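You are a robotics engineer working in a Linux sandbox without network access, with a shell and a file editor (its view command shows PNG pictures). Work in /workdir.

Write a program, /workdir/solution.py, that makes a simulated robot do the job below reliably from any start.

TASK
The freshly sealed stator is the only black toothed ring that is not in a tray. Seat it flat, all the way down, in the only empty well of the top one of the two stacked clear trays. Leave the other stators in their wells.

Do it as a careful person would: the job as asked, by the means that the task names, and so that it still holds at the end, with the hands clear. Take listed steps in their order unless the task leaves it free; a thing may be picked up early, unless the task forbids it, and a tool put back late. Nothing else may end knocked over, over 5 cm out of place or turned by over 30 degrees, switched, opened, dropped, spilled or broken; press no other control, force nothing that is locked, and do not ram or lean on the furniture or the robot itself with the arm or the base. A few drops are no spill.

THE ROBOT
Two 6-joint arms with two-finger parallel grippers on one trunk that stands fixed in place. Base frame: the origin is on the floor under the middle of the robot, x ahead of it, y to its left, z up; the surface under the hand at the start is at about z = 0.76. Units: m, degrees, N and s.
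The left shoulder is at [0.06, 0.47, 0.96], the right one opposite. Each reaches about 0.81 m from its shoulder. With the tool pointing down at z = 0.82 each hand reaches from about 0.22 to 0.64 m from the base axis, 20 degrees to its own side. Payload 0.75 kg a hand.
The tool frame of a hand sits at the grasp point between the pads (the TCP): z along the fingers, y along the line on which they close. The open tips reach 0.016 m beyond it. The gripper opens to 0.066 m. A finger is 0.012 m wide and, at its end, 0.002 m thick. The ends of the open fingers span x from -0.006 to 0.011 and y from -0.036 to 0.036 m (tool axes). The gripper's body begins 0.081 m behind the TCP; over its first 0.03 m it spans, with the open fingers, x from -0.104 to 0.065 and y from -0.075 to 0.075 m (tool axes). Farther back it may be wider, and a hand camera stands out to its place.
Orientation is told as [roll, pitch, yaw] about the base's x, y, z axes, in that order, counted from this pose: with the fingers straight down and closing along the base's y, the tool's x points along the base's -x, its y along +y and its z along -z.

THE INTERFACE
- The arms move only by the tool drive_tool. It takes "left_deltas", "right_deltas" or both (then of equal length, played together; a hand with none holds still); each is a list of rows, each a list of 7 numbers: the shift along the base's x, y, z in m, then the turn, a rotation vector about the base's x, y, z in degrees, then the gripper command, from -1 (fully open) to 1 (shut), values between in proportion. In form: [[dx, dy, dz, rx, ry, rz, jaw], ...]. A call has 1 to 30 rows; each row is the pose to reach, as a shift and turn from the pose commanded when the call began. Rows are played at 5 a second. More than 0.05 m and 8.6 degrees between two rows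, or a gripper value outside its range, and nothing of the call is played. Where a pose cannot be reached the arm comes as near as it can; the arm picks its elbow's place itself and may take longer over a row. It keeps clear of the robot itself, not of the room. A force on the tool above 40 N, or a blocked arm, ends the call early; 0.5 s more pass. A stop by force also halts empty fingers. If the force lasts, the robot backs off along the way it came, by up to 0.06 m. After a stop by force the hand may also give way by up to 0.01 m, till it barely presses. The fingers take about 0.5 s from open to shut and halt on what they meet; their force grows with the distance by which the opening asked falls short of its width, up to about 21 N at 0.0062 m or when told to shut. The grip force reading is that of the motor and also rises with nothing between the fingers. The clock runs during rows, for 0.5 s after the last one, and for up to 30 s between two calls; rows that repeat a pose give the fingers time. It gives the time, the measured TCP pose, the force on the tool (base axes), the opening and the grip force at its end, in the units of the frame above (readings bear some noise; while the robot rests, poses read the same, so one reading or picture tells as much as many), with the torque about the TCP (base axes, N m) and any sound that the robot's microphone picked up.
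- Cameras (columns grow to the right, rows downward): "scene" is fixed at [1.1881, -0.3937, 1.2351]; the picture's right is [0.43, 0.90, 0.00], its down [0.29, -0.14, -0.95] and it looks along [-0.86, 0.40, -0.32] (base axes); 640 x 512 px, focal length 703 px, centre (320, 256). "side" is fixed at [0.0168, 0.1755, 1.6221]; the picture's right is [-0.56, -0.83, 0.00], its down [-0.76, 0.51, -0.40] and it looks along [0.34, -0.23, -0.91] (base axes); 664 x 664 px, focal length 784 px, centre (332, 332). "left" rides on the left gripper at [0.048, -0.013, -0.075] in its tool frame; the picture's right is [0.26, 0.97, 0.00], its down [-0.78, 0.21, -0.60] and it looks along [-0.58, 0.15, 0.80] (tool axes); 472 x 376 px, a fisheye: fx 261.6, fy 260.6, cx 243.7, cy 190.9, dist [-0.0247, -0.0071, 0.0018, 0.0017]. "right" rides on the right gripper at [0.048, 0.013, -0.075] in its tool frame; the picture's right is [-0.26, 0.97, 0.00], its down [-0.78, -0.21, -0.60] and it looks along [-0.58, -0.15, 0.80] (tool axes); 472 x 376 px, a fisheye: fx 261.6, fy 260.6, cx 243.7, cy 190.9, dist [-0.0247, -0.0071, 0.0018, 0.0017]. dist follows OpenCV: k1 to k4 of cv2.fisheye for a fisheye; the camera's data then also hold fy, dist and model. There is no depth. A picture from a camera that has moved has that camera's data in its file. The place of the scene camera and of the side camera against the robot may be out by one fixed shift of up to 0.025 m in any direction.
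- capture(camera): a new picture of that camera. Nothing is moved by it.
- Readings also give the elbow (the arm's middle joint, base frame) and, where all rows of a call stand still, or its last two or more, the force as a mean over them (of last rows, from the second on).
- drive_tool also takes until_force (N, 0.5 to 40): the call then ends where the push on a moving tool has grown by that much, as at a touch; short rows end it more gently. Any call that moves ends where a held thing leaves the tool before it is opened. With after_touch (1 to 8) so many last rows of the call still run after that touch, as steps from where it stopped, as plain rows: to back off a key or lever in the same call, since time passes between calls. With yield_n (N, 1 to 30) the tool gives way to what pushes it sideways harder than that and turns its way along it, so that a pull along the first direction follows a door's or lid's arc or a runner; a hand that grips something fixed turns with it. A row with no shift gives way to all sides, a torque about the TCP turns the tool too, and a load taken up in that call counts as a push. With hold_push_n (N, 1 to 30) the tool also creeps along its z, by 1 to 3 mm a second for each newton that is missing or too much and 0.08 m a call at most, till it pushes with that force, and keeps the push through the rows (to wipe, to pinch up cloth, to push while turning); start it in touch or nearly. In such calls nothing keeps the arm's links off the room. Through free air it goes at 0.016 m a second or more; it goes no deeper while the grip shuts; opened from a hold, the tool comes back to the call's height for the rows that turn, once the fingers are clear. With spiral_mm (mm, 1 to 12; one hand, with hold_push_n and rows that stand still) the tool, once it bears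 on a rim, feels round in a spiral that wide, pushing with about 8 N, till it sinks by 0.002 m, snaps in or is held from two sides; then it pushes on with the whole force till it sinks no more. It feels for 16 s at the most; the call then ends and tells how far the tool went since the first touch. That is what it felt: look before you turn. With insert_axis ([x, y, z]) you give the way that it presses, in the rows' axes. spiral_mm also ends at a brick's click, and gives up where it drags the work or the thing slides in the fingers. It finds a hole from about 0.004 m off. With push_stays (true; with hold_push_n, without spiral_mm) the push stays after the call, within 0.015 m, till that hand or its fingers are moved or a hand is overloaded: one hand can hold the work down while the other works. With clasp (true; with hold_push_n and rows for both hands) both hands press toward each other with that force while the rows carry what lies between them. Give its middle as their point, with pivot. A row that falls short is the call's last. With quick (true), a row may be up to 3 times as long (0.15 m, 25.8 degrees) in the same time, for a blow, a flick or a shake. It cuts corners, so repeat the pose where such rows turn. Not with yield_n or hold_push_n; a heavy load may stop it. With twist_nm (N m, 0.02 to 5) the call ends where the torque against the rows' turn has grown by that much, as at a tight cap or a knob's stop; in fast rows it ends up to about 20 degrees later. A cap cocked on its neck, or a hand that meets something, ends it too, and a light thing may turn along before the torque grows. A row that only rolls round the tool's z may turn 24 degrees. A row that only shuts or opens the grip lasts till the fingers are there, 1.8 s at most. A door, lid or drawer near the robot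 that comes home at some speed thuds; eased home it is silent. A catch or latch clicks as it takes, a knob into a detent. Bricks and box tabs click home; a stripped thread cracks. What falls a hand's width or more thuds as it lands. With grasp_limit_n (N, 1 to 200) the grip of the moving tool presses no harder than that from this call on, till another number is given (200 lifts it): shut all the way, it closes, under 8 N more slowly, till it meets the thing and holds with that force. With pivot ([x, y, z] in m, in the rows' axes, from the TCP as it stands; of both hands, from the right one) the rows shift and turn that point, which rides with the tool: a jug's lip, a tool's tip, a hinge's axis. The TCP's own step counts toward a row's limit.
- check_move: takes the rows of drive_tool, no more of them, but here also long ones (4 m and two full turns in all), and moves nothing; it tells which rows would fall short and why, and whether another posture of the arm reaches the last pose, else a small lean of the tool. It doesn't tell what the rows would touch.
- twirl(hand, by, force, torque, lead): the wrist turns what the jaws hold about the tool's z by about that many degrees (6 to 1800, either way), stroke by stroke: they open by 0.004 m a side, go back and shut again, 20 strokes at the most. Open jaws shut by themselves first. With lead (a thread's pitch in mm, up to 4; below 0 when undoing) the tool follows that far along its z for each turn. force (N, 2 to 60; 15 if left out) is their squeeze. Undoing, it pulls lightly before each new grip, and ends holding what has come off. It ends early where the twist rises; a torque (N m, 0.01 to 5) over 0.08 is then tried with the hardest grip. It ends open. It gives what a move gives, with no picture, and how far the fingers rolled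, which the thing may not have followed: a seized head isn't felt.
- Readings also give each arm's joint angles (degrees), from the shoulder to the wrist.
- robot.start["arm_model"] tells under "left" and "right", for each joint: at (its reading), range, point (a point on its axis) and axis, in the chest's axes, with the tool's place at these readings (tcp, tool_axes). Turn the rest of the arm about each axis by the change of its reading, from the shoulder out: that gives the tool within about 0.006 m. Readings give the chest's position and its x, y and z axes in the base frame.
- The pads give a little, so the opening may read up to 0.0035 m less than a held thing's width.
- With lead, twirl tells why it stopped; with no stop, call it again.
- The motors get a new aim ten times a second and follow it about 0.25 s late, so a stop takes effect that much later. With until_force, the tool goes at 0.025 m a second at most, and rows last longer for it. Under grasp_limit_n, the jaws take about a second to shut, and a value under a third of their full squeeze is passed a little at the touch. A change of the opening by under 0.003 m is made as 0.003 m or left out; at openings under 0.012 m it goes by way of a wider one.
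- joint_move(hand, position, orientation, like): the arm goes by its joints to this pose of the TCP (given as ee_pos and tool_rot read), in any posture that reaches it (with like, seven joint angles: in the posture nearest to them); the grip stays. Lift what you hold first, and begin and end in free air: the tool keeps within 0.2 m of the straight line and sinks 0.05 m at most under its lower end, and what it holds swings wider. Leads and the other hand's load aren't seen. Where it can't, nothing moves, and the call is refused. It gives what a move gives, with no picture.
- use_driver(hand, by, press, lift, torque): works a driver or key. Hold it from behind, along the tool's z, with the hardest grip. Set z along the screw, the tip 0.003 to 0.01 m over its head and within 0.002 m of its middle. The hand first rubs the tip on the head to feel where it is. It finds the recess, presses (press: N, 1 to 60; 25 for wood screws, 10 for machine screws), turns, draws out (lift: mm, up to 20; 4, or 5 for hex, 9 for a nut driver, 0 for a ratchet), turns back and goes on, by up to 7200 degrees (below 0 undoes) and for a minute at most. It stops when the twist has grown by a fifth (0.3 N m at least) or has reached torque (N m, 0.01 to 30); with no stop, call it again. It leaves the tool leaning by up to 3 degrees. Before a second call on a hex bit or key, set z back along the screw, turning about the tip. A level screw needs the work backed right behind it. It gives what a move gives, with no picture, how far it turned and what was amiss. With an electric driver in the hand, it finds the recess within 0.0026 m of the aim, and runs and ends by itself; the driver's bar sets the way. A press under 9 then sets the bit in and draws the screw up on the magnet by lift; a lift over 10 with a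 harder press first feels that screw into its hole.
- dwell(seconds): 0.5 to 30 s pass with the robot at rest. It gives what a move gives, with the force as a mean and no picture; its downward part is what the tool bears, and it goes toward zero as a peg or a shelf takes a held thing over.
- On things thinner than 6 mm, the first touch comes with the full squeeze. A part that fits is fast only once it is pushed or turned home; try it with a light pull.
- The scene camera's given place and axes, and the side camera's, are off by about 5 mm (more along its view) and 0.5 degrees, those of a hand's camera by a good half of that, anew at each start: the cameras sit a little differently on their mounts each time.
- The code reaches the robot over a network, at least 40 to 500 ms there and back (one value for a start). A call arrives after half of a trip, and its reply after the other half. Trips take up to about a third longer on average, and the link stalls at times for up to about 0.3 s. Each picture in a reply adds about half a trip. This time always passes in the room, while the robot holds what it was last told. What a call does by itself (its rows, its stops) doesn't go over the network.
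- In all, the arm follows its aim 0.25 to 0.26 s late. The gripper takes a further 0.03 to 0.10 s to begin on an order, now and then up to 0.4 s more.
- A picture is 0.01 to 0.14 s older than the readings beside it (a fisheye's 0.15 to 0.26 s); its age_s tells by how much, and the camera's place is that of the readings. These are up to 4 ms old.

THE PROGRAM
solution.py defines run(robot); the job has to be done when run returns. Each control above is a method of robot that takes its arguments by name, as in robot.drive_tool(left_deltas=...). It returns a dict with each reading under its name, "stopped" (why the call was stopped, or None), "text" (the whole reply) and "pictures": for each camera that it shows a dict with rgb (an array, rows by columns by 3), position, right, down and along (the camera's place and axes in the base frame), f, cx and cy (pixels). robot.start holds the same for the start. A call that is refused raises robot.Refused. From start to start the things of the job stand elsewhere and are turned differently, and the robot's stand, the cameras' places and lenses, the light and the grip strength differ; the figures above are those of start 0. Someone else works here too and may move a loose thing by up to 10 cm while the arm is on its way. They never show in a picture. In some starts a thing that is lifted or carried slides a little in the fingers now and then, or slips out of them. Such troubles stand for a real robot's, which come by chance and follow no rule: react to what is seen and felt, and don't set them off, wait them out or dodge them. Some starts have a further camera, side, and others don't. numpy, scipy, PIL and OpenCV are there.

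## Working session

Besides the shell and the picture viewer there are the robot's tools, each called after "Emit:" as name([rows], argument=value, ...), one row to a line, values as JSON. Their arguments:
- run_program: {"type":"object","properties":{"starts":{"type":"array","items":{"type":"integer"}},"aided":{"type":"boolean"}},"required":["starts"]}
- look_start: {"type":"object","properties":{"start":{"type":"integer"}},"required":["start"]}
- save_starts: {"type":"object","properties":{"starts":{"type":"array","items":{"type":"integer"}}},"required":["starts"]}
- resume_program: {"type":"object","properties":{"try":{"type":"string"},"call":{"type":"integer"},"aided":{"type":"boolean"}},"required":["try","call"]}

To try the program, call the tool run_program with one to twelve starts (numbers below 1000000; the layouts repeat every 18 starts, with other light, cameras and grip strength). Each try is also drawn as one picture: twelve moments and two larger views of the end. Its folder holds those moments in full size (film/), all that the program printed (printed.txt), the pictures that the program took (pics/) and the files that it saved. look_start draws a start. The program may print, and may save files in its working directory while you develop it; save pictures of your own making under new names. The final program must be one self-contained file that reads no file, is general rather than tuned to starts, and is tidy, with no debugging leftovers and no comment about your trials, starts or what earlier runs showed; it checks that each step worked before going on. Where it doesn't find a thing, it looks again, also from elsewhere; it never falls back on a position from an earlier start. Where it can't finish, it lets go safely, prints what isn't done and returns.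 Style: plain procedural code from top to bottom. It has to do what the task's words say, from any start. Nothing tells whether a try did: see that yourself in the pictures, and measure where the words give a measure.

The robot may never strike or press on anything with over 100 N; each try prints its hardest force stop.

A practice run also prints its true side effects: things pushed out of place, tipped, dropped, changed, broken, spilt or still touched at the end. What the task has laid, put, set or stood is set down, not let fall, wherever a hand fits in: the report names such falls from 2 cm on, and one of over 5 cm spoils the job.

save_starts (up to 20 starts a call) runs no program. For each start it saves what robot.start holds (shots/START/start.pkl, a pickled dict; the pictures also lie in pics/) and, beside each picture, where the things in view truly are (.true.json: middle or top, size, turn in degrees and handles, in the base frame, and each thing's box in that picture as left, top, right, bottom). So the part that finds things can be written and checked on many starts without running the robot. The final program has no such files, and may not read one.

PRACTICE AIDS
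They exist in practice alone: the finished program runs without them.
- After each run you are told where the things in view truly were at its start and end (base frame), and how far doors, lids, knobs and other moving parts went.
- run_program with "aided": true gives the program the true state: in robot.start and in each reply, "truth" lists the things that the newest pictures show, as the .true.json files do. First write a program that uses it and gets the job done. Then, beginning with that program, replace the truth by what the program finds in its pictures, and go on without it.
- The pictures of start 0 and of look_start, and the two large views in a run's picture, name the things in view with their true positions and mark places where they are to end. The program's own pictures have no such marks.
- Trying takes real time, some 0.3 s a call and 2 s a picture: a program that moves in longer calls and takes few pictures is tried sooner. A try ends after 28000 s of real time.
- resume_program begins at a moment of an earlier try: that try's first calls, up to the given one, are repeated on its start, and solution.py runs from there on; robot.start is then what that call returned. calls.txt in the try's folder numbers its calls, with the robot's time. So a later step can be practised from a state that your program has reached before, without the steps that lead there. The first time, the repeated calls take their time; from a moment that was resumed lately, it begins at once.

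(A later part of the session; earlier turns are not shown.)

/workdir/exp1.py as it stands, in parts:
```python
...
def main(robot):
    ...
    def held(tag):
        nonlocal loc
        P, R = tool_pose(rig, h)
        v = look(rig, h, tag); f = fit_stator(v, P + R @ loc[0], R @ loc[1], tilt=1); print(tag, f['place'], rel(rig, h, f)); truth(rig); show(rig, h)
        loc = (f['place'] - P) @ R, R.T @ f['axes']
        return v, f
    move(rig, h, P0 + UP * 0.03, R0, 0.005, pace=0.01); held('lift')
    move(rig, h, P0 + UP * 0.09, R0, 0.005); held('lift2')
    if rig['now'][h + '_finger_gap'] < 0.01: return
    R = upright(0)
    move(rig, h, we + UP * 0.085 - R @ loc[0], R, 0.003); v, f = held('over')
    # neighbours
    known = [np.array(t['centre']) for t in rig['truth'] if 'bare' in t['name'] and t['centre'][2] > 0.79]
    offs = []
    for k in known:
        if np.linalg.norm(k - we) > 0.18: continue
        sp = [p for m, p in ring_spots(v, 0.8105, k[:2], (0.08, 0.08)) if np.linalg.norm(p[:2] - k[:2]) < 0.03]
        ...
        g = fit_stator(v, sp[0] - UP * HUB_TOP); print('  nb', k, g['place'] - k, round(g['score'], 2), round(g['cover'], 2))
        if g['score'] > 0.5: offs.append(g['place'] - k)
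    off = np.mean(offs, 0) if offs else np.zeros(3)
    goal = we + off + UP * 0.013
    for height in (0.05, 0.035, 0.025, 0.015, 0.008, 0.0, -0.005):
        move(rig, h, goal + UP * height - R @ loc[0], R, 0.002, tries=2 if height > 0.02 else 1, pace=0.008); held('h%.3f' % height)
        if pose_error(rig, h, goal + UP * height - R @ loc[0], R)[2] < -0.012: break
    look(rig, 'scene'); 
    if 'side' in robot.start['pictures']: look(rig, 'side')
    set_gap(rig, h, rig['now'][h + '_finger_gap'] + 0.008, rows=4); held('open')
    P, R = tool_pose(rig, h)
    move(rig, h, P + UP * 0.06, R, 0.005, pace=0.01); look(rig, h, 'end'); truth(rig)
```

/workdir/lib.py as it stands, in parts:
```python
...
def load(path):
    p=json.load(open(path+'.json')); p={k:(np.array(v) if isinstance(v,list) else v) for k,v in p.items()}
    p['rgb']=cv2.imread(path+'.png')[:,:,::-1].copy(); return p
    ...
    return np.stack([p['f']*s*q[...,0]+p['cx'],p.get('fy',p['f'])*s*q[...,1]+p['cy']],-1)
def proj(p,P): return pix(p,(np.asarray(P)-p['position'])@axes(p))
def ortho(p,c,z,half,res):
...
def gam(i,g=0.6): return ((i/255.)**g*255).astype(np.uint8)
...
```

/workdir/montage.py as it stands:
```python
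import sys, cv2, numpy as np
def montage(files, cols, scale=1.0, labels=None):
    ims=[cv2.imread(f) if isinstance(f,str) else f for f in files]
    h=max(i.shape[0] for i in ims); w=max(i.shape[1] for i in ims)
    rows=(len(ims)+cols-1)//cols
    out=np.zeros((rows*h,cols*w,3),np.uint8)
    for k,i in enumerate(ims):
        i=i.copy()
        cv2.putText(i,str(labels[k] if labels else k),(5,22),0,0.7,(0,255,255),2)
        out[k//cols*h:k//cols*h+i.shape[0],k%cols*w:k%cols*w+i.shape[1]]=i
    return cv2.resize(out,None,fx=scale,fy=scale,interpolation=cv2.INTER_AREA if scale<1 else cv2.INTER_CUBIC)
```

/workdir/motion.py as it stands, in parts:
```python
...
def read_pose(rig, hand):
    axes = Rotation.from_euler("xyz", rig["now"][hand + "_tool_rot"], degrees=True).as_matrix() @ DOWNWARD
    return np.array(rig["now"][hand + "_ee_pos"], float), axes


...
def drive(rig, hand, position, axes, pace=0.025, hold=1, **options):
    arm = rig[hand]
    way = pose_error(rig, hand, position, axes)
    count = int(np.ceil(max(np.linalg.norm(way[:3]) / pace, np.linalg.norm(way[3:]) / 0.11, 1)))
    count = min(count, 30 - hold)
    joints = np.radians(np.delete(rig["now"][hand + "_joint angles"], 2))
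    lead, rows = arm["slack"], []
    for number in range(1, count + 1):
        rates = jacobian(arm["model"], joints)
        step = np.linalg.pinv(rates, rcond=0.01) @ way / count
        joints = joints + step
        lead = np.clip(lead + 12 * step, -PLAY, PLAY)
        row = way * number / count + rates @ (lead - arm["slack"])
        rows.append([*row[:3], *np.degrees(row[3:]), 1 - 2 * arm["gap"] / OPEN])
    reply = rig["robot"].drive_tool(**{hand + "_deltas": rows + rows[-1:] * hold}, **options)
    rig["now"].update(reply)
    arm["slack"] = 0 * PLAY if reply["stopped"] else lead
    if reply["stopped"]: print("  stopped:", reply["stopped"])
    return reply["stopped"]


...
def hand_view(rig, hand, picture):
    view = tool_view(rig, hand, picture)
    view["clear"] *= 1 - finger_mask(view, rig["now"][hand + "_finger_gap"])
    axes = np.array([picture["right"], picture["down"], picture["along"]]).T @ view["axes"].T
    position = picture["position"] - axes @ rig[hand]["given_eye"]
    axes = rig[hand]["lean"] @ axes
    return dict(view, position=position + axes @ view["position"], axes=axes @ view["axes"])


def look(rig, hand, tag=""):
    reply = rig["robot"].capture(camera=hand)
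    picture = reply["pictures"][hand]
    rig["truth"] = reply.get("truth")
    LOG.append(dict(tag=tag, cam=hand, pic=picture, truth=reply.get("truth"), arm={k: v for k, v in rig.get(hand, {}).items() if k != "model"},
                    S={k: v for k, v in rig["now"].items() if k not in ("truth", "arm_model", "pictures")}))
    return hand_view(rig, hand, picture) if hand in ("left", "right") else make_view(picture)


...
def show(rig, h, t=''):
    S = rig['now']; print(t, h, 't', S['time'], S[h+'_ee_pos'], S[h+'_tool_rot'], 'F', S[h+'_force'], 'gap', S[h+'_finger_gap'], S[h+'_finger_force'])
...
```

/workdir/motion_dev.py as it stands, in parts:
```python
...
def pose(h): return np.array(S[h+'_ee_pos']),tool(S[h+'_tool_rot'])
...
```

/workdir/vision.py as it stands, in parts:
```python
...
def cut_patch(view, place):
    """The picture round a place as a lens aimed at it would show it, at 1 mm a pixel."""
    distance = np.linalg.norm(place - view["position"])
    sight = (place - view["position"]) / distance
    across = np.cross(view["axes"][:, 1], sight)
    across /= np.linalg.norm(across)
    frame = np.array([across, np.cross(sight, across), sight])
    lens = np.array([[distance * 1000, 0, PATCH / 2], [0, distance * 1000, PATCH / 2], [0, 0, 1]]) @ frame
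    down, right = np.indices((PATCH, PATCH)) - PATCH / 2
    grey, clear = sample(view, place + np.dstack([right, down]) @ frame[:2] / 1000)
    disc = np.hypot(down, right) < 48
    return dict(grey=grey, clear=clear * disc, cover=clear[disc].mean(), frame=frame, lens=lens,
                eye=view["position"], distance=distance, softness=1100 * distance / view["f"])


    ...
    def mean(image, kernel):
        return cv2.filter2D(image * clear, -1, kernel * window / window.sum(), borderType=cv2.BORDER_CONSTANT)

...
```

View /workdir/tmp/m.png

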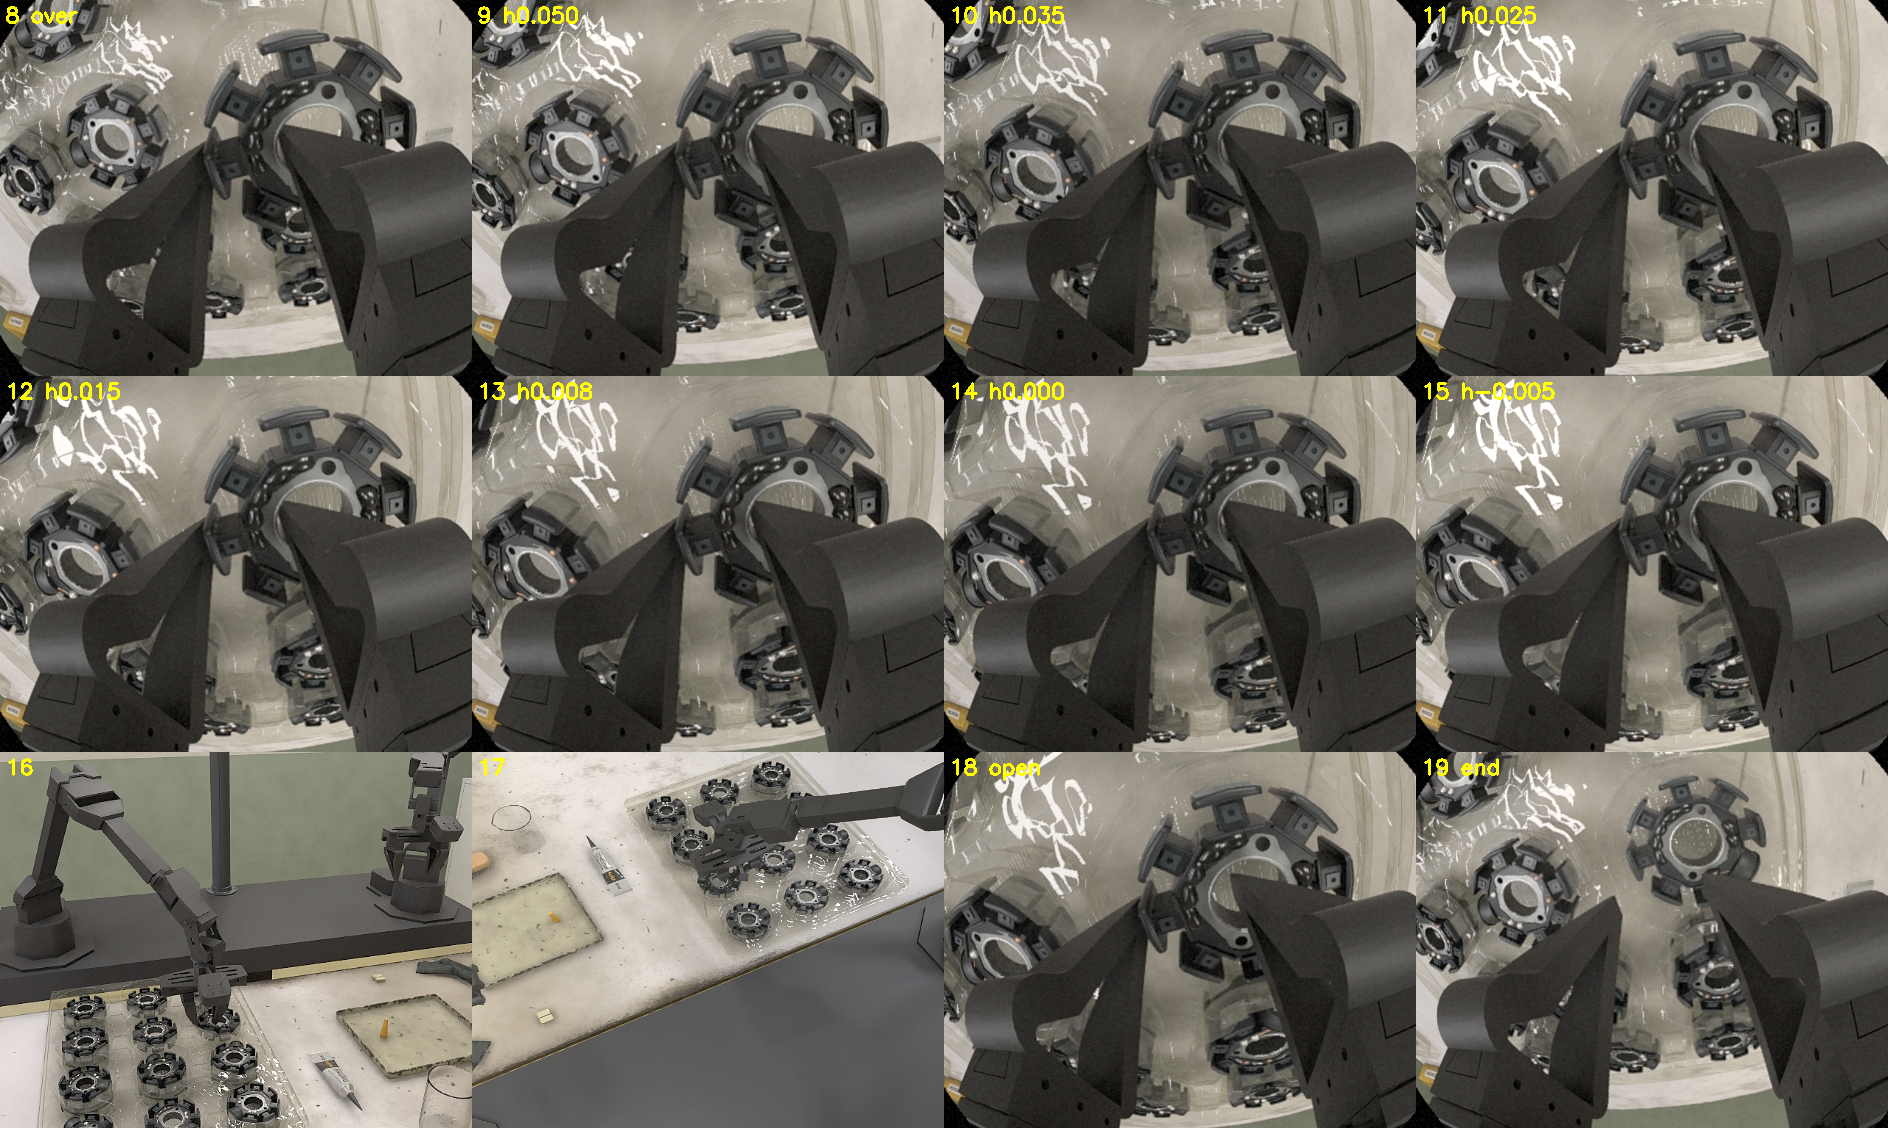

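```bash
cd /workdir; cat > main.py <<'EOF'
"""Seats the loose stator in the empty well of the upper tray.

Stators are found by fitting a drawn model to the pictures. The clear tray is read from the grid that
its stators form. The loose stator is pinched by its wall, one finger in the bore and one on a pole
shoe, and lowered into the well until it bears. Lengths are in m unless a comment says mm.
"""
from itertools import permutations, product

import cv2
import numpy as np
from numpy.linalg import norm
from scipy.ndimage import map_coordinates, maximum_filter
from scipy.spatial.transform import Rotation

UP = np.array([0.0, 0.0, 1.0])
DOWNWARD = np.diag([-1.0, 1.0, -1.0])  # tool axes with the fingers straight down
SIDE = {"left": 1, "right": -1}
OTHER = {"left": "right", "right": "left"}

BENCH = 0.76
HALF_HEIGHT = 0.013  # of a stator
HUB_TOP = 0.0085  # above a stator's middle
WALL = 0.025  # from a stator's axis to the middle of its wall
TRAY_RIM = 0.07  # from the outer wells to the tray's edge
TRAY_TOP = 0.021  # above the middle of a seated stator
PATCH = 112  # side of the square in which a stator is fitted, mm
MATCH = 0.48  # least correlation that counts as a stator

OPEN, READY = 0.066, 0.044  # finger gaps
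EASY_REACH, FULL_REACH = 0.548, 0.585  # shoulder to wrist; a straighter arm reads its friction as force
PLAY = np.radians([0.2, 1.1, 0.5, 0.2, 0.3, 0.25])  # how far friction lets each joint trail its command
REST = (0.27, 0.30, 1.0)  # places of the left hand; those of the right are mirrored
LOOKOUTS = [(0.32, 0.14, 1.04), (0.26, 0.04, 1.0), (0.40, 0.14, 1.0), (0.38, 0.28, 1.06), (0.23, 0.24, 1.06)]

# One finger in tool axes, y counted from its pad.
TIP = np.array([[-1.6, 0, 16.5], [8.1, 0, 16.5], [8.1, 2, 16.5]]) / 1000
TIP_EDGES = [(TIP[0] + [-0.0126, 0.0035, -0.035], TIP[0]), (TIP[0], TIP[1]),
             (TIP[2], TIP[2] + [0.0069, 0.0157, -0.035])]
FINGER = np.vstack([TIP, np.array([[-28, 7, -57], [-28, 40, -57], [19, 5, -40], [19, 27, -40]]) / 1000])
KNUCKLE = np.array([[23, 5, -42], [23, 27, -42], [27, 6, -52], [27, 27, -52], [18, 6, -75],
                    [18, 31, -75], [-28, 7, -57], [-28, 7, -75]]) / 1000
BODY = np.array(list(product((-0.104, 0.065), (-0.075, 0.0, 0.075), [-0.081])))


def turn(vector):
    return Rotation.from_rotvec(vector).as_matrix()


def angle_between(axes, other):
    return np.degrees(Rotation.from_matrix(axes @ other.T).magnitude())


def alignment(start, end):
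    """The shortest turn that takes one unit vector to another."""
    axis = np.cross(start, end)
    return turn(axis * np.arctan2(norm(axis), start @ end) / (norm(axis) + 1e-12))


def blur(image, sigma):
    return cv2.GaussianBlur(image, (0, 0), sigma)


# ---------------------------------------------------------------- pictures

def make_view(picture):
    """A picture with its camera's axes, its grey levels and the mask of its usable pixels."""
    grey = np.sqrt(np.asarray(picture["rgb"], np.float32).mean(2))
    rows, columns = np.indices(grey.shape)
    clear = np.hypot(columns - picture["cx"], rows - picture["cy"]) < (picture["f"] if "dist" in picture else np.inf)
    axes = np.array([picture["right"], picture["down"], picture["along"]], float).T
    return dict(picture, position=np.array(picture["position"], float), axes=axes, grey=grey, clear=np.float32(clear))


def pixels(view, points):
    q = (np.asarray(points) - view["position"]) @ view["axes"]
    if "dist" in view:
        radius = np.hypot(q[..., 0], q[..., 1]) + 1e-9
        angle = np.arctan2(radius, q[..., 2])
        scale = angle * np.polyval([*view["dist"][::-1], 1.0], angle ** 2) / radius
    else:
        scale = 1 / np.maximum(q[..., 2], 1e-3)
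    return np.stack([view["f"] * scale * q[..., 0] + view["cx"],
                     view.get("fy", view["f"]) * scale * q[..., 1] + view["cy"]], -1)


def sample(view, points):
    uv = np.float32(pixels(view, points))
    return cv2.remap(view["grey"], uv, None, cv2.INTER_LINEAR), cv2.remap(view["clear"], uv, None, cv2.INTER_NEAREST)


def hide(view, corners):
    """Masks out the convex solid with these corners."""
    mix = np.linspace(0, 1, 8)[:, None, None, None]
    points = (corners[:, None] * mix + corners[None] * (1 - mix)).reshape(-1, 3)
    outline = cv2.convexHull(np.int32(np.round(pixels(view, points))))
    cv2.fillConvexPoly(view["clear"], outline, 0)
    cv2.polylines(view["clear"], [outline], True, 0, 6)


def fit_mount(view, gap):
    """How far a hand camera sits from its given place, from the finger tips in a view in tool axes.

    Also gives the share of the tips' outline that was found.
    """
    grey = blur(np.log(view["grey"] ** 2 + 15), 1.0)
    along = np.linspace(0.12, 0.88, 14)[:, None]
    edges = [((np.array(edge) + [0, gap / 2, 0]) * [1, side, 1], side) for side in (-1, 1) for edge in TIP_EDGES]
    points = np.vstack([a + (b - a) * along for (a, b), _ in edges])
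    ahead = np.vstack([a + (b - a) * (along + 0.01) for (a, b), _ in edges])
    sides = np.repeat([side for _, side in edges], len(along))[:, None]
    shift = np.zeros(3)
    for reach in (16, 12, 8, 5, 3, 2):
        uv = pixels(view, points - shift)
        way = pixels(view, ahead - shift) - uv
        out = sides * way[:, ::-1] * [1, -1] / norm(way, axis=1)[:, None]
        steps = np.arange(-reach, reach + 0.05, 0.1)
        line = uv[:, None] + steps[:, None] * out[:, None]
        outer, inner = (map_coordinates(grey, (line + s * out[:, None]).T[::-1], order=1).T for s in (1, -1))
        miss, trust = steps[(outer - inner).argmax(1)], np.clip((outer - inner).max(1) / 0.4 - 0.4, 0, 1)
        slope = np.stack([((pixels(view, points - shift - d) - uv) * out).sum(1) for d in np.eye(3) * 0.001], 1)
        step = np.zeros(3)
        for _ in range(10):
            weight = trust / np.hypot(1, (miss - slope @ step) / (0.3 * reach))
            step = np.linalg.lstsq(np.vstack([slope * weight[:, None], np.eye(3) * 0.2]),
                                   np.r_[miss * weight, -shift * 200], rcond=None)[0]
        shift = shift + step * 0.001
    return shift, np.mean((np.abs(miss) < 1) & (trust > 0.3))


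# ---------------------------------------------------------------- stators in a picture

def stator_slices():
    """The stator as level slices of shade and cover, at 1 mm a pixel. Its wound pole lies along x."""
    y, x = np.indices((257, 257), np.float32) / 2 - 64
    r, angle = np.hypot(x, y), np.arctan2(y, x)
    folded = (angle + np.pi / 8) % (np.pi / 4) - np.pi / 8
    u, v = r * np.cos(folded), np.abs(r * np.sin(folded))
    wound = np.abs(angle) < np.pi / 8
    ear_u, ear_v = np.abs(r * np.cos(angle + 3 * np.pi / 8)), np.abs(r * np.sin(angle + 3 * np.pi / 8))
    ear = np.hypot(ear_u - 19.3, ear_v)
    plate = (r < 17.5) | (ear < 4.0) | ((0.73 * ear_u + 0.68 * ear_v < 17.5) & (ear_u > 9.6) & (ear_u < 19.2))
    hub, core = (u < 25) & (r > 13.5), ~wound & (v < 4.9) & (u > 24) & (r < 36.5)
    shoe = ~wound & (r > 35.5) & (r < 38.5) & (v < 9.9)
    slices = [(0.0, np.dstack([12 + 1.7 * (r < 27) - 5.4 / (1 + np.exp((r - 36.5) / 3)), 1 + 0 * r]))]
    for z in (0.5, 3, 5.5, 8, 10.5, 13, 15.5, 18, 20, 21.5, 24, 26):
        shade = np.zeros_like(r)
        shade[wound & (u > 24) & (u < 38.3) & (np.hypot(v, z - 13) < 12.3)] = 6.1
        if 5 < z < 21:
            shade[hub | core] = 4.3
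            shade[hub & (r < 16.4)] = 6.0
        if z == 21.5:
            shade[hub | core] = 6.5
            shade[hub & plate] = 10.6
            shade[ear < 2.2] = 2.6
        shade[shoe] = 6.4 if z == 26 else 4.3
        shade[shoe & (r > 37.2) & (2 < z < 22)] = 9.5
        slices.append((z, np.dstack([shade, shade > 0])))
    return [(z / 1000 - HALF_HEIGHT, blur(np.float32(layer), 0.9)[::2, ::2].copy()) for z, layer in slices]


SLICES = stator_slices()


def cut_patch(view, place):
    """The picture round a place as a plain lens aimed at it would show it, at 1 mm a pixel."""
    distance = norm(place - view["position"])
    sight = (place - view["position"]) / distance
    across = np.cross(view["axes"][:, 1], sight)
    across /= norm(across)
    frame = np.array([across, np.cross(sight, across), sight])
    lens = np.array([[distance * 1000, 0, PATCH / 2], [0, distance * 1000, PATCH / 2], [0, 0, 1]]) @ frame
    down, right = np.indices((PATCH, PATCH)) - PATCH / 2
    grey, clear = sample(view, place + np.dstack([right, down]) @ frame[:2] / 1000)
    disc = np.hypot(down, right) < 48
    return dict(grey=grey, clear=clear * disc, cover=clear[disc].mean(), frame=frame, lens=lens,
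                eye=view["position"], distance=distance, softness=1100 * distance / view["f"])


def draw_stator(patch, place, axes):
    image = 0
    for height, layer in SLICES:
        origin = place - patch["eye"] + axes @ [-0.064, -0.064, height]
        warp = patch["lens"] @ np.column_stack([axes[:, 0] / 1000, axes[:, 1] / 1000, origin])
        seen = cv2.warpPerspective(layer, warp, (PATCH, PATCH), borderMode=cv2.BORDER_REPLICATE)
        image = image * (1 - seen[..., 1]) + seen[..., 0]
    return blur(image, patch["softness"])


def detail(image, clear, sigma):
    """The band of detail that is compared, free of grain and of slow changes in light."""
    fine, broad = (blur(np.float32(image * clear), s) / (blur(clear, s) + 1e-6) for s in (sigma, 3 + 2 * sigma))
    return (fine - broad) * clear


def search_stator(view, place, axes, spins, reach):
    """The best place and axes among these spins (degrees) and shifts across the view (up to reach, mm)."""
    patch = cut_patch(view, place)
    seen, clear = np.pad(detail(patch["grey"], patch["clear"], 1.5), reach), np.pad(patch["clear"], reach)
    trials = []
    for spin in np.radians(spins):
        spun = axes @ turn(UP * spin)
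        drawn = detail(draw_stator(patch, place, spun), np.ones_like(patch["clear"]), 1.5)
        match = cv2.matchTemplate(seen, drawn, cv2.TM_CCORR)
        match /= np.sqrt(np.abs(cv2.matchTemplate(clear, drawn ** 2, cv2.TM_CCORR)) + 1)
        _, score, _, at = cv2.minMaxLoc(match)
        trials.append((score, place + np.subtract(at, reach) @ patch["frame"][:2] / 1000, spun))
    return max(trials, key=lambda trial: trial[0])[1:]


def refine_stator(view, place, axes, sigma, tilt):
    """Robust least squares on a stator's place and spin, and on its tilt if asked."""
    patch = cut_patch(view, place)
    if patch["cover"] < 0.3:
        return dict(place=place, axes=axes, score=0.0, cover=patch["cover"])
    used = patch["clear"] > 0
    units = np.zeros((6, 6))
    units[:3, :3] = patch["frame"] * [[0.0005], [0.0005], [0.01 * patch["distance"]]]
    units[3:, 3:] = 0.02 * axes.T[::-1]
    units = units[:6 if tilt else 4]

    def model(change):
        drawn = draw_stator(patch, place + change[:3], turn(change[3:]) @ axes)
        return detail(drawn, patch["clear"], sigma)[used]

    change = np.zeros(6)
    seen, drawn = detail(patch["grey"], patch["clear"], sigma)[used], model(change)
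    slopes = np.stack([model(unit) - drawn for unit in units], 1)
    for _ in range(4):
        weight, basis = np.ones(len(seen)), np.column_stack([slopes, drawn])
        for _ in range(2):
            step = np.linalg.lstsq(basis * weight[:, None], seen * weight, rcond=None)[0]
            weight = 1 / np.hypot(1, (seen - basis @ step) / (0.7 * seen.std() + 1e-6))
        change = change + np.clip(step[:-1] / max(step[-1], 0.2), -3, 3) @ units
        drawn = model(change)
    score = seen @ drawn / (norm(seen) * norm(drawn) + 1e-6)
    return dict(place=place + change[:3], axes=turn(change[3:]) @ axes, score=score, cover=patch["cover"])


def track_stator(view, place, axes, tilt=True):
    """The stator that is near this place and these axes, or None."""
    place, axes = search_stator(view, place, axes, (-20, -10, 0, 10, 20), 12)
    fit = dict(place=place, axes=axes)
    for sigma in (2.2, 1.4, 0.8):
        fit = refine_stator(view, fit["place"], fit["axes"], sigma, tilt)
    return fit if fit["score"] > MATCH else None


def fit_stator(view, place, normal=UP, tilt=False):
    """The stator of unknown spin that is near this place, or None."""
    place, axes = search_stator(view, place, alignment(UP, normal), range(0, 180, 15), 12)
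    rough = refine_stator(view, place, axes, 2.5, tilt)
    if rough["score"] < 0.35:
        return None
    return track_stator(view, *search_stator(view, rough["place"], rough["axes"], range(0, 360, 15), 4), tilt)


def ring_spots(view, height):
    """Places at this height where a bright hub plate lies within a dark ring, the likeliest first."""
    xs, ys = np.arange(0.08, 0.85, 0.002), np.arange(-0.62, 0.62, 0.002)
    grid = np.stack([*np.meshgrid(xs, ys, indexing="ij"), np.full((len(xs), len(ys)), height + HUB_TOP)], -1)
    grey, clear = sample(view, grid)
    sight = grid - view["position"]
    clear = clear * (-sight[..., 2] > 0.25 * norm(sight, axis=2))
    r = np.hypot(*(np.indices((49, 49)) - 24)) * 2
    shape = np.interp(r, [12, 13.5, 16.5, 20, 35, 43], [0, 1, 1, -0.6, -0.6, 0.2])
    window = ((r > 12) & (r < 46)) * (16 / np.maximum(r, 16)) ** 2

    def total(image, kernel):
        weights = np.float32(kernel * window / window.sum())
        return cv2.filter2D(np.float32(image * clear), -1, weights, borderType=cv2.BORDER_CONSTANT)

    share = np.maximum(total(1, 1), 1e-3)
    mean_grey, mean_shape = total(grey, 1) / share, total(1, shape) / share
    spread = (total(grey ** 2, 1) / share - mean_grey ** 2 + 0.15) * (total(1, shape ** 2) / share - mean_shape ** 2)
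    match = (total(grey, shape) / share - mean_grey * mean_shape) / np.sqrt(np.maximum(spread, 1e-6)) * (share > 0.45)
    peaks = (match == maximum_filter(match, 25)) & (match > 0.28)
    return grid[peaks][np.argsort(-match[peaks])[:40]] - UP * HUB_TOP


def find_stators(view, height):
    found = []
    for place in ring_spots(view, height):
        fit = fit_stator(view, place)
        if fit and all(norm(fit["place"] - known["place"]) > 0.02 for known in found):
            found.append(fit)
    return found


# ---------------------------------------------------------------- arms

def tool_pose(rig, hand):
    """The TCP and the tool's axes, freed of the lean that the readings don't show."""
    axes = Rotation.from_euler("xyz", rig["now"][hand + "_tool_rot"], degrees=True).as_matrix() @ DOWNWARD
    return np.array(rig["now"][hand + "_ee_pos"], float), rig[hand]["lean"] @ axes


def pose_error(rig, hand, position, axes):
    here, present = tool_pose(rig, hand)
    return np.r_[position - here, Rotation.from_matrix(axes @ present.T).as_rotvec()]


def finger_gap(rig, hand):
    return rig["now"][hand + "_finger_gap"]


def stretch(rig, hand, position, axes):
    """How far the wrist is from the shoulder with the tool in this pose."""
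    model = rig[hand]["model"]
    shoulder = np.add(rig["now"]["chest position"], model["point"][1])
    return norm(position - axes[:, 2] * norm(np.subtract(model["tcp"], model["point"][5])) - shoulder)


def wrist_allows(hand, axes):
    """Keeps the tool within a half turn that the wrist can always cross."""
    return angle_between(axes, turn(-UP * SIDE[hand] * np.radians(40)) @ DOWNWARD) < 88


def jacobian(model, joints):
    spin, offset, lines = np.eye(3), np.zeros(3), []
    for index, angle in zip((0, 1, 3, 4, 5, 6), joints):
        axis, point = np.array(model["axis"][index]), np.array(model["point"][index])
        lines.append((spin @ axis, spin @ point + offset))
        local = turn(axis * (angle - np.radians(model["at"][index])))
        spin, offset = spin @ local, offset + spin @ (point - local @ point)
    tcp = spin @ model["tcp"] + offset
    return np.array([np.r_[np.cross(axis, tcp - point), axis] for axis, point in lines]).T


def drive(rig, hand, position, axes, pace=0.025):
    """One straight move, each joint's command led by its play. Tells whether it ran to its end."""
    arm = rig[hand]
    way = pose_error(rig, hand, position, axes)
    count = int(np.ceil(max(norm(way[:3]) / pace, norm(way[3:]) / 0.1, 1)))
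    joints = np.radians(np.delete(rig["now"][hand + "_joint angles"], 2))
    lead, rows = arm["lead"], []
    for number in range(1, min(count, 28) + 2):
        rates = jacobian(arm["model"], joints)
        step = np.linalg.pinv(rates, rcond=0.01) @ way / count
        joints = joints + step * (number <= count)
        lead = np.clip(lead + np.clip(10 * step, -PLAY, PLAY), -PLAY, PLAY)
        row = way * min(number / count, 1) + rates @ (lead - arm["lead"])
        rows.append([*row[:3], *np.degrees(row[3:]), 1 - 2 * arm["gap"] / OPEN])
    rig["now"].update(rig["robot"].drive_tool(**{hand + "_deltas": rows}))
    arm["lead"] = 0 * PLAY if rig["now"]["stopped"] else lead
    return not rig["now"]["stopped"]


def move(rig, hand, position, axes, within=0.004, pace=0.025):
    """Drives until the readings are this near the pose. Gives up if a move is stopped or far short."""
    for _ in range(3):
        if not drive(rig, hand, position, axes, pace):
            return False
        error = pose_error(rig, hand, position, axes)
        if norm(error[:3]) < within and norm(error[3:]) < 0.02 + 4 * within:
            break
    return norm(error[:3]) < within + 0.005


def travel(rig, hand, position, axes=DOWNWARD, within=0.015):
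    """Takes the empty hand through free air, straight up first if it is low."""
    here, present = tool_pose(rig, hand)
    if here[2] < BENCH + 0.11:
        move(rig, hand, np.r_[here[:2], BENCH + 0.125], present, 0.012, 0.015)
    if norm(pose_error(rig, hand, position, axes) * [1, 1, 1, 0.2, 0.2, 0.2]) < within:
        return True
    return move(rig, hand, position, axes, within) or move(rig, hand, position, axes, within)


def own_side(hand, place):
    return np.multiply(place, [1, SIDE[hand], 1])


def set_gap(rig, hand, gap):
    if gap != rig[hand]["gap"]:
        rig[hand]["gap"] = gap
        rig["now"].update(rig["robot"].drive_tool(**{hand + "_deltas": [[0] * 6 + [1 - 2 * gap / OPEN]] * 4}))


def hand_view(rig, hand, picture):
    """A hand camera's view from where the camera truly sits, with the fingers masked out."""
    arm, gap = rig[hand], finger_gap(rig, hand)
    view = dict(make_view(picture), position=arm["given_eye"], axes=arm["sight"])
    if gap > OPEN - 0.001 and arm["mount_seen"] < 0.9:
        shift, seen = fit_mount(view, gap)
        if seen > arm["mount_seen"]:
            arm.update(eye=arm["given_eye"] + shift, mount_seen=seen)
    view["position"] = arm["eye"]
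    for side, part in product((-1, 1), (FINGER, KNUCKLE)):
        hide(view, (part + [0, gap / 2, 0]) * [1, side, 1])
    axes = np.array([picture["right"], picture["down"], picture["along"]]).T @ arm["sight"].T
    position = picture["position"] - axes @ arm["given_eye"]
    axes = arm["lean"] @ axes
    return dict(view, position=position + axes @ arm["eye"], axes=axes @ arm["sight"], tcp=position)


def look(rig, camera):
    picture = rig["robot"].capture(camera=camera)["pictures"][camera]
    return hand_view(rig, camera, picture) if camera in SIDE else make_view(picture)


def make_rig(robot):
    """The newest readings, and what is known of each arm and its camera."""
    rig = dict(robot=robot, now=dict(robot.start))
    for hand in SIDE:
        rig[hand] = dict(model=robot.start["arm_model"][hand], lead=0 * PLAY, gap=OPEN, lean=np.eye(3), mount_seen=0.3)
        picture = robot.start["pictures"][hand]
        position, axes = tool_pose(rig, hand)
        view = make_view(picture)
        eye = (view["position"] - position) @ axes
        rig[hand].update(given_eye=eye, eye=eye, sight=axes.T @ view["axes"])
        hand_view(rig, hand, picture)
    return rig


# ---------------------------------------------------------------- the tray

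def fit_grid(places):
    """The level, square-cornered grid on which most of the places lie: origin, steps and taken cells."""
    best = None
    for origin, first, second in permutations(places, 3):
        steps = np.array([first - origin, second - origin])
        sizes = norm(steps, axis=1)
        if sizes.min() < 0.085 or sizes.max() > 0.14 or np.cross(*steps)[2] < 0.985 * sizes.prod():
            continue
        for _ in range(2):
            cells = np.round((places - origin) @ np.linalg.pinv(steps))
            misses = norm(origin + cells @ steps - places, axis=1)
            near = misses < 0.013
            grid = np.linalg.lstsq(np.c_[np.ones(near.sum()), cells[near]], places[near], rcond=None)[0]
            origin, steps = grid[0], grid[1:]
        merit = near.sum() - 50 * misses[near].mean()
        if near.sum() >= 5 and (best is None or merit > best[0]):
            best = (merit, origin, steps, cells[near])
    return best and best[1:]


def looks_empty(view, place, dark):
    """Whether the well at this place is in view and much brighter than a stator."""
    grey, clear = sample(view, ring_of(place))
    return clear.mean() > 0.7 and np.percentile(grey[clear > 0], 20) > 1.25 * dark


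def ring_of(place):
    """Points on the dark top of a stator that lies flat at this place."""
    r, angle = np.meshgrid(np.linspace(0.022, 0.034, 4), np.radians(np.arange(0, 360, 5)))
    return place + np.dstack([r * np.cos(angle), r * np.sin(angle), np.full(r.shape, HUB_TOP)])


def read_tray(rig, hand, view, stators, known=None):
    """The tray from the stators in a hand's view, or None.

    Its well is the one empty cell of their grid, or else the cell where the known tray has it.
    The grid is level, which tells how the hand truly leans.
    """
    grid = fit_grid(np.array([stator["place"] for stator in stators]))
    if grid is None:
        return None
    origin, steps, taken = grid
    dark = np.median([np.median(sample(view, ring_of(origin + cell @ steps))[0]) for cell in taken])
    cells = np.array(list(product(*(np.arange(low, high + 1) for low, high in zip(taken.min(0), taken.max(0))))))
    empty = [cell for cell in cells if looks_empty(view, origin + cell @ steps, dark)
             and norm(taken - cell, axis=1).min() > 0]
    if len(empty) == 1:
        well = empty[0]
    elif known and not empty:
        well = np.round((known["well"] - origin) @ np.linalg.pinv(steps))
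    else:
        return None
    normal = np.cross(*steps) / norm(np.cross(*steps))
    return dict(hand=hand, well=origin + well @ steps, steps=steps, normal=normal, cells=cells - well)


def level(rig, hand, view, tray, things):
    """Turns the hand's frame about its TCP so that the tray is level, and the tray and things with it."""
    fix = alignment(tray["normal"], UP)
    rig[hand]["lean"] = fix @ rig[hand]["lean"]
    tray.update(well=view["tcp"] + fix @ (tray["well"] - view["tcp"]), steps=tray["steps"] @ fix.T, normal=UP)
    for thing, key in [(view, "position")] + [(thing, "place") for thing in things]:
        thing.update({key: view["tcp"] + fix @ (thing[key] - view["tcp"]), "axes": fix @ thing["axes"]})


def beyond_wells(tray, points):
    """How far the points lie outside the rectangle of the wells' middles."""
    index = (points - tray["well"])[..., :2] @ np.linalg.inv(tray["steps"][:, :2])
    over = np.maximum(tray["cells"].min(0) - index, index - tray["cells"].max(0))
    return (over * norm(tray["steps"], axis=1)).max(-1)


def neighbours(tray):
    """Places of the other stators in the tray, the nearest to the well first."""
    offsets = tray["cells"] @ tray["steps"]
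    return tray["well"] + offsets[np.argsort(norm(offsets, axis=1))[1:]]


def sweep(rig, hands):
    """Takes the hands to one lookout after another and yields each time a hand stands at one."""
    for place, hand in product(LOOKOUTS, hands):
        travel(rig, OTHER[hand], own_side(OTHER[hand], REST))
        travel(rig, hand, own_side(hand, place))
        yield hand


def survey_tray(rig, hand, known=None):
    """Reads the tray from where the hand stands. Gives the tray or None, the view and its stators."""
    view = look(rig, hand)
    stators = find_stators(view, BENCH + 0.035)
    tray = read_tray(rig, hand, view, stators, known)
    if tray:
        level(rig, hand, view, tray, stators)
    return tray, view, stators


def find_tray(rig):
    """The tray as the hand on its side sees it, or None."""
    for hand in chain(("right", "left"), sweep(rig, ("right", "left"))):
        tray = survey_tray(rig, hand)[0]
        if tray:
            tray["hand"] = "left" if tray["well"][1] > 0 else "right"
            return tray
    return None


def follow_tray(view, tray):
    """Corrects the tray's pose by the well's neighbours in a close view. Tells how many were seen."""
    rows, misses = [np.diag([1 / 0.01] * 3 + [1 / 0.025] * 3)], [np.zeros(6)]
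    for place in neighbours(tray)[:7]:
        fit = fit_stator(view, place, tray["normal"])
        if fit and norm(fit["place"] - place) < 0.03:
            patch = cut_patch(view, place)
            doubt = np.array([[0.002], [0.002], [0.02 * patch["distance"]]]) / fit["cover"] ** 2
            rows.append(patch["frame"] / doubt @ np.c_[np.eye(3), np.cross(np.eye(3), place - view["tcp"]).T])
            misses.append(patch["frame"] / doubt @ (fit["place"] - place))
    change = np.linalg.lstsq(np.vstack(rows), np.concatenate(misses), rcond=None)[0]
    spin = turn(change[3:])
    tray.update(well=view["tcp"] + spin @ (tray["well"] - view["tcp"]) + change[:3],
                steps=tray["steps"] @ spin.T, normal=spin @ tray["normal"])
    return len(rows) - 1


# ---------------------------------------------------------------- the sealed stator

def is_sealed(tray, stator, margin):
    """Whether a stator is none of those that the trays hold; margin allows for the view's error."""
    offsets = stator["place"] - neighbours(tray)
    in_a_well = (norm(offsets[:, :2], axis=1) < margin) & (offsets[:, 2] < margin / 2)
    under_top = beyond_wells(tray, stator["place"]) < margin and stator["place"][2] < tray["well"][2] - margin / 2
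    return not in_a_well.any() and not under_top


def is_seated(tray, stator):
    offset = stator["place"] - tray["well"]
    flat = stator["axes"][:, 2] @ tray["normal"] > np.cos(np.radians(7))
    return flat and norm(offset[:2]) < 0.01 and abs(offset @ tray["normal"]) < 0.005


def sealed_among(view, tray, stators, margin):
    """The sealed stator among those of a view, with its tilt, or None."""
    for stator in sorted(stators, key=lambda fit: -fit["score"]):
        if is_sealed(tray, stator, margin):
            return track_stator(view, stator["place"], stator["axes"])
    return None


def overlook(rig, tray):
    """Looks down on the well, reads the tray anew and gives the sealed stator if that view shows it."""
    hand = tray["hand"]
    set_gap(rig, hand, OPEN)
    travel(rig, hand, tray["well"] + own_side(hand, (-0.07, 0.02, 0.22)))
    anew, view, stators = survey_tray(rig, hand, tray)
    tray.update(anew or {})
    return sealed_among(view, tray, stators, 0.025)


def find_sealed(rig, tray):
    """The sealed stator from over the tray, else from any camera, else from the lookouts; or None."""
    stator = overlook(rig, tray)
    cameras = [camera for camera in rig["robot"].start["pictures"] if camera != tray["hand"]]
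    cameras.sort(key=lambda camera: camera not in SIDE)
    for camera in [] if stator else chain(cameras, sweep(rig, (OTHER[tray["hand"]], tray["hand"]))):
        view = look(rig, camera)
        stator = sealed_among(view, tray, find_stators(view, BENCH + HALF_HEIGHT), 0.06)
        if stator:
            break
    return stator


# ---------------------------------------------------------------- picking up

def grip_pose(stator, grip, height=0.0):
    """The tool's pose for a grip that is given in the stator's axes, this far above it."""
    return stator["place"] + stator["axes"] @ (grip["position"] + UP * height), stator["axes"] @ grip["axes"]


def tray_clearance(tray, position, axes):
    """How far the ready fingers and the gripper's body stay from the tray, beside it or above it."""
    share = np.linspace(0, 1, 8)[:, None, None]
    finger = (FINGER[1] * (1 - share) + FINGER[3:] * share).reshape(-1, 3) + [0, READY / 2, 0]
    points = position + np.vstack([finger, finger * [1, -1, 1], BODY]) @ axes.T
    return np.maximum(beyond_wells(tray, points) - TRAY_RIM, points[:, 2] - tray["well"][2] - TRAY_TOP).min()


def plan_grip(rig, hand, tray, stator, reach):
    """The easiest pinch on a bare pole within this reach, or None. A lean about the pads gains reach."""
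    on_tray = beyond_wells(tray, stator["place"]) < TRAY_RIM
    grips = []
    for pole, finger, lean in product(range(1, 8), (-1, 1), range(-20, 21, 5)):
        out = turn(UP * pole * np.pi / 4)[:, 0]
        axes = turn(out * np.radians(lean)) @ np.column_stack([np.cross(UP, out * finger), out * finger, -UP])
        grip = dict(position=out * WALL + UP * 0.002 - axes @ [0.003, 0, 0.0095], axes=axes)
        position, axes = grip_pose(stator, grip)
        needed = stretch(rig, hand, position + UP * 0.08, axes)
        room = 1.0 if on_tray else tray_clearance(tray, position, axes)
        if needed < reach and room > 0.002 and wrist_allows(hand, axes):
            cost = abs(lean) / 10 + (max(needed - 0.52, 0) / 0.02) ** 2 + max(0.02 - room, 0) / 0.005
            cost += 1.5 * (finger != SIDE[hand]) + angle_between(axes, tool_pose(rig, hand)[1]) / 90
            grips.append((cost, grip))
    return min(grips, key=lambda entry: entry[0])[1] if grips else None


def choose_hand(rig, tray, stator):
    """The hand that serves the tray if it reaches the stator with ease, else the other; or None."""
    near, far = tray["hand"], OTHER[tray["hand"]]
    for hand, reach in ((near, EASY_REACH), (far, EASY_REACH), (near, FULL_REACH), (far, FULL_REACH)):
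        if plan_grip(rig, hand, tray, stator, reach):
            return hand, reach
    return None, None


def held_stator(rig, hand, held):
    """Looks at the stator in the fingers and notes how it lies in tool axes. Gives the view, or None if it is gone."""
    if not 0.018 < finger_gap(rig, hand) < 0.034:
        return None
    view = look(rig, hand)
    position, axes = tool_pose(rig, hand)
    fit = track_stator(view, position + axes @ held["place"], axes @ held["axes"])
    if fit:
        held.update(place=(fit["place"] - position) @ axes, axes=axes.T @ fit["axes"])
    rim = [[0.042 * np.cos(a), 0.042 * np.sin(a), z] for a in np.radians(range(0, 360, 20)) for z in (-0.013, 0.013)]
    hide(view, position + (held["place"] + rim @ held["axes"].T) @ axes.T)
    return view


def pick_up(rig, hand, tray, stator, reach):
    """Pinches the stator's wall, looking at it on the way down. Gives its pose in tool axes, or None."""
    travel(rig, OTHER[hand], own_side(OTHER[hand], REST))
    position, axes = grip_pose(stator, plan_grip(rig, hand, tray, stator, reach))
    if not travel(rig, hand, position + UP * 0.05 - axes[:, 2] * 0.06, axes, 0.01):
        return None
    view = look(rig, hand)
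    stator = (fit_stator(view, stator["place"], stator["axes"][:, 2], True)
              or sealed_among(view, tray, find_stators(view, BENCH + HALF_HEIGHT), 0.04))
    grip = stator and plan_grip(rig, hand, tray, stator, reach + 0.008)
    if not grip:
        return None
    set_gap(rig, hand, READY)
    position, axes = grip_pose(stator, grip, 0.09)
    if norm(pose_error(rig, hand, position, axes)[:2]) > 0.025 and not move(rig, hand, position, axes, 0.01):
        return None
    for height in (0.055, 0.028, 0.028, 0.028):
        if not move(rig, hand, *grip_pose(stator, grip, height), 0.003, 0.015):
            return None
        stator = track_stator(look(rig, hand), stator["place"], stator["axes"])
        if stator is None:
            return None
        miss = pose_error(rig, hand, *grip_pose(stator, grip))[:3] @ stator["axes"]
        if height < 0.03 and norm(miss[:2]) < 0.0035:
            break
    for _ in range(2):
        drive(rig, hand, *grip_pose(stator, grip), 0.008)
        stator = track_stator(look(rig, hand), stator["place"], stator["axes"])
        if stator is None:
            return None
        miss = pose_error(rig, hand, *grip_pose(stator, grip))[:3] @ stator["axes"]
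        if miss[2] > -0.003:
            break
    if norm(miss[:2]) > 0.007 or miss[2] < -0.006:
        return None
    set_gap(rig, hand, 0.0)
    held = dict(place=-grip["position"] @ grip["axes"], axes=grip["axes"].T)
    if held_stator(rig, hand, held):
        return held
    set_gap(rig, hand, READY)
    return None


# ---------------------------------------------------------------- carrying and setting down

def carry_pose(held, place, axes, normal=UP):
    """The tool's pose nearest these axes that has the held stator at this place, square to the normal."""
    axes = alignment(axes @ held["axes"][:, 2], normal) @ axes
    return place - axes @ held["place"], axes


def best_heading(rig, hand, held, place, toward):
    """Tool axes for setting down at this place within easy reach, the camera facing toward a point."""
    choices = []
    for spin in np.radians(np.arange(0, 360, 10)):
        position, axes = carry_pose(held, place + UP * 0.06, turn(UP * spin) @ tool_pose(rig, hand)[1])
        if wrist_allows(hand, axes):
            strain = (max(stretch(rig, hand, position, axes) - 0.52, 0) / 0.02) ** 2
            choices.append((strain + axes[:, 0] @ (toward - place) / norm(toward - place), axes))
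    return min(choices, key=lambda choice: choice[0])[1] if choices else tool_pose(rig, hand)[1]


def carry(rig, hand, held, place, axes, within, normal=UP):
    """Brings the held stator to a place, allowing for slides. Gives the last view, or None if it is lost."""
    for _ in range(3):
        move(rig, hand, *carry_pose(held, place, axes, normal), within, 0.015)
        view = held_stator(rig, hand, held)
        if view is None or norm(pose_error(rig, hand, *carry_pose(held, place, axes, normal))[:3]) < within + 0.004:
            break
    return view


def held_place(rig, hand, held):
    position, axes = tool_pose(rig, hand)
    return position + axes @ held["place"]


def lift(rig, hand, held, height):
    place = held_place(rig, hand, held)
    return carry(rig, hand, held, np.r_[place[:2], max(height, place[2] + 0.03)], tool_pose(rig, hand)[1], 0.008)


def lower(rig, hand, held, place, axes, normal=UP):
    """Lowers the held stator onto a place until it bears. Gives how far above the place it came to rest."""
    for height in (0.012, -0.005, -0.011, -0.017, -0.023):
        position, aim = carry_pose(held, place + UP * height, axes, normal)
        ran = drive(rig, hand, position, aim, 0.007)
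        short = -pose_error(rig, hand, position, aim)[2]
        if not ran or short > (0.007 if height > 0 else 0.003):
            break
    return height + short


def let_go(rig, hand):
    """Opens the fingers a little, so that neither pushes anything, and draws them straight out."""
    set_gap(rig, hand, max(finger_gap(rig, hand) + 0.008, 0.034))
    position, axes = tool_pose(rig, hand)
    move(rig, hand, position + UP * 0.045, axes, 0.012, 0.01)


def spot_beside(rig, tray, place):
    """A spot on the bench along the tray's side toward this place, as near both shoulders as can be."""
    wells = tray["well"] + tray["cells"] @ tray["steps"]
    outward = max((sign * step / norm(step) for step in tray["steps"] for sign in (-1, 1)),
                  key=lambda way: place @ way - (wells @ way).max())
    spots = [np.r_[spot[:2], BENCH + HALF_HEIGHT] for spot in wells + outward * (TRAY_RIM + 0.075)
             if beyond_wells(tray, spot) > TRAY_RIM]
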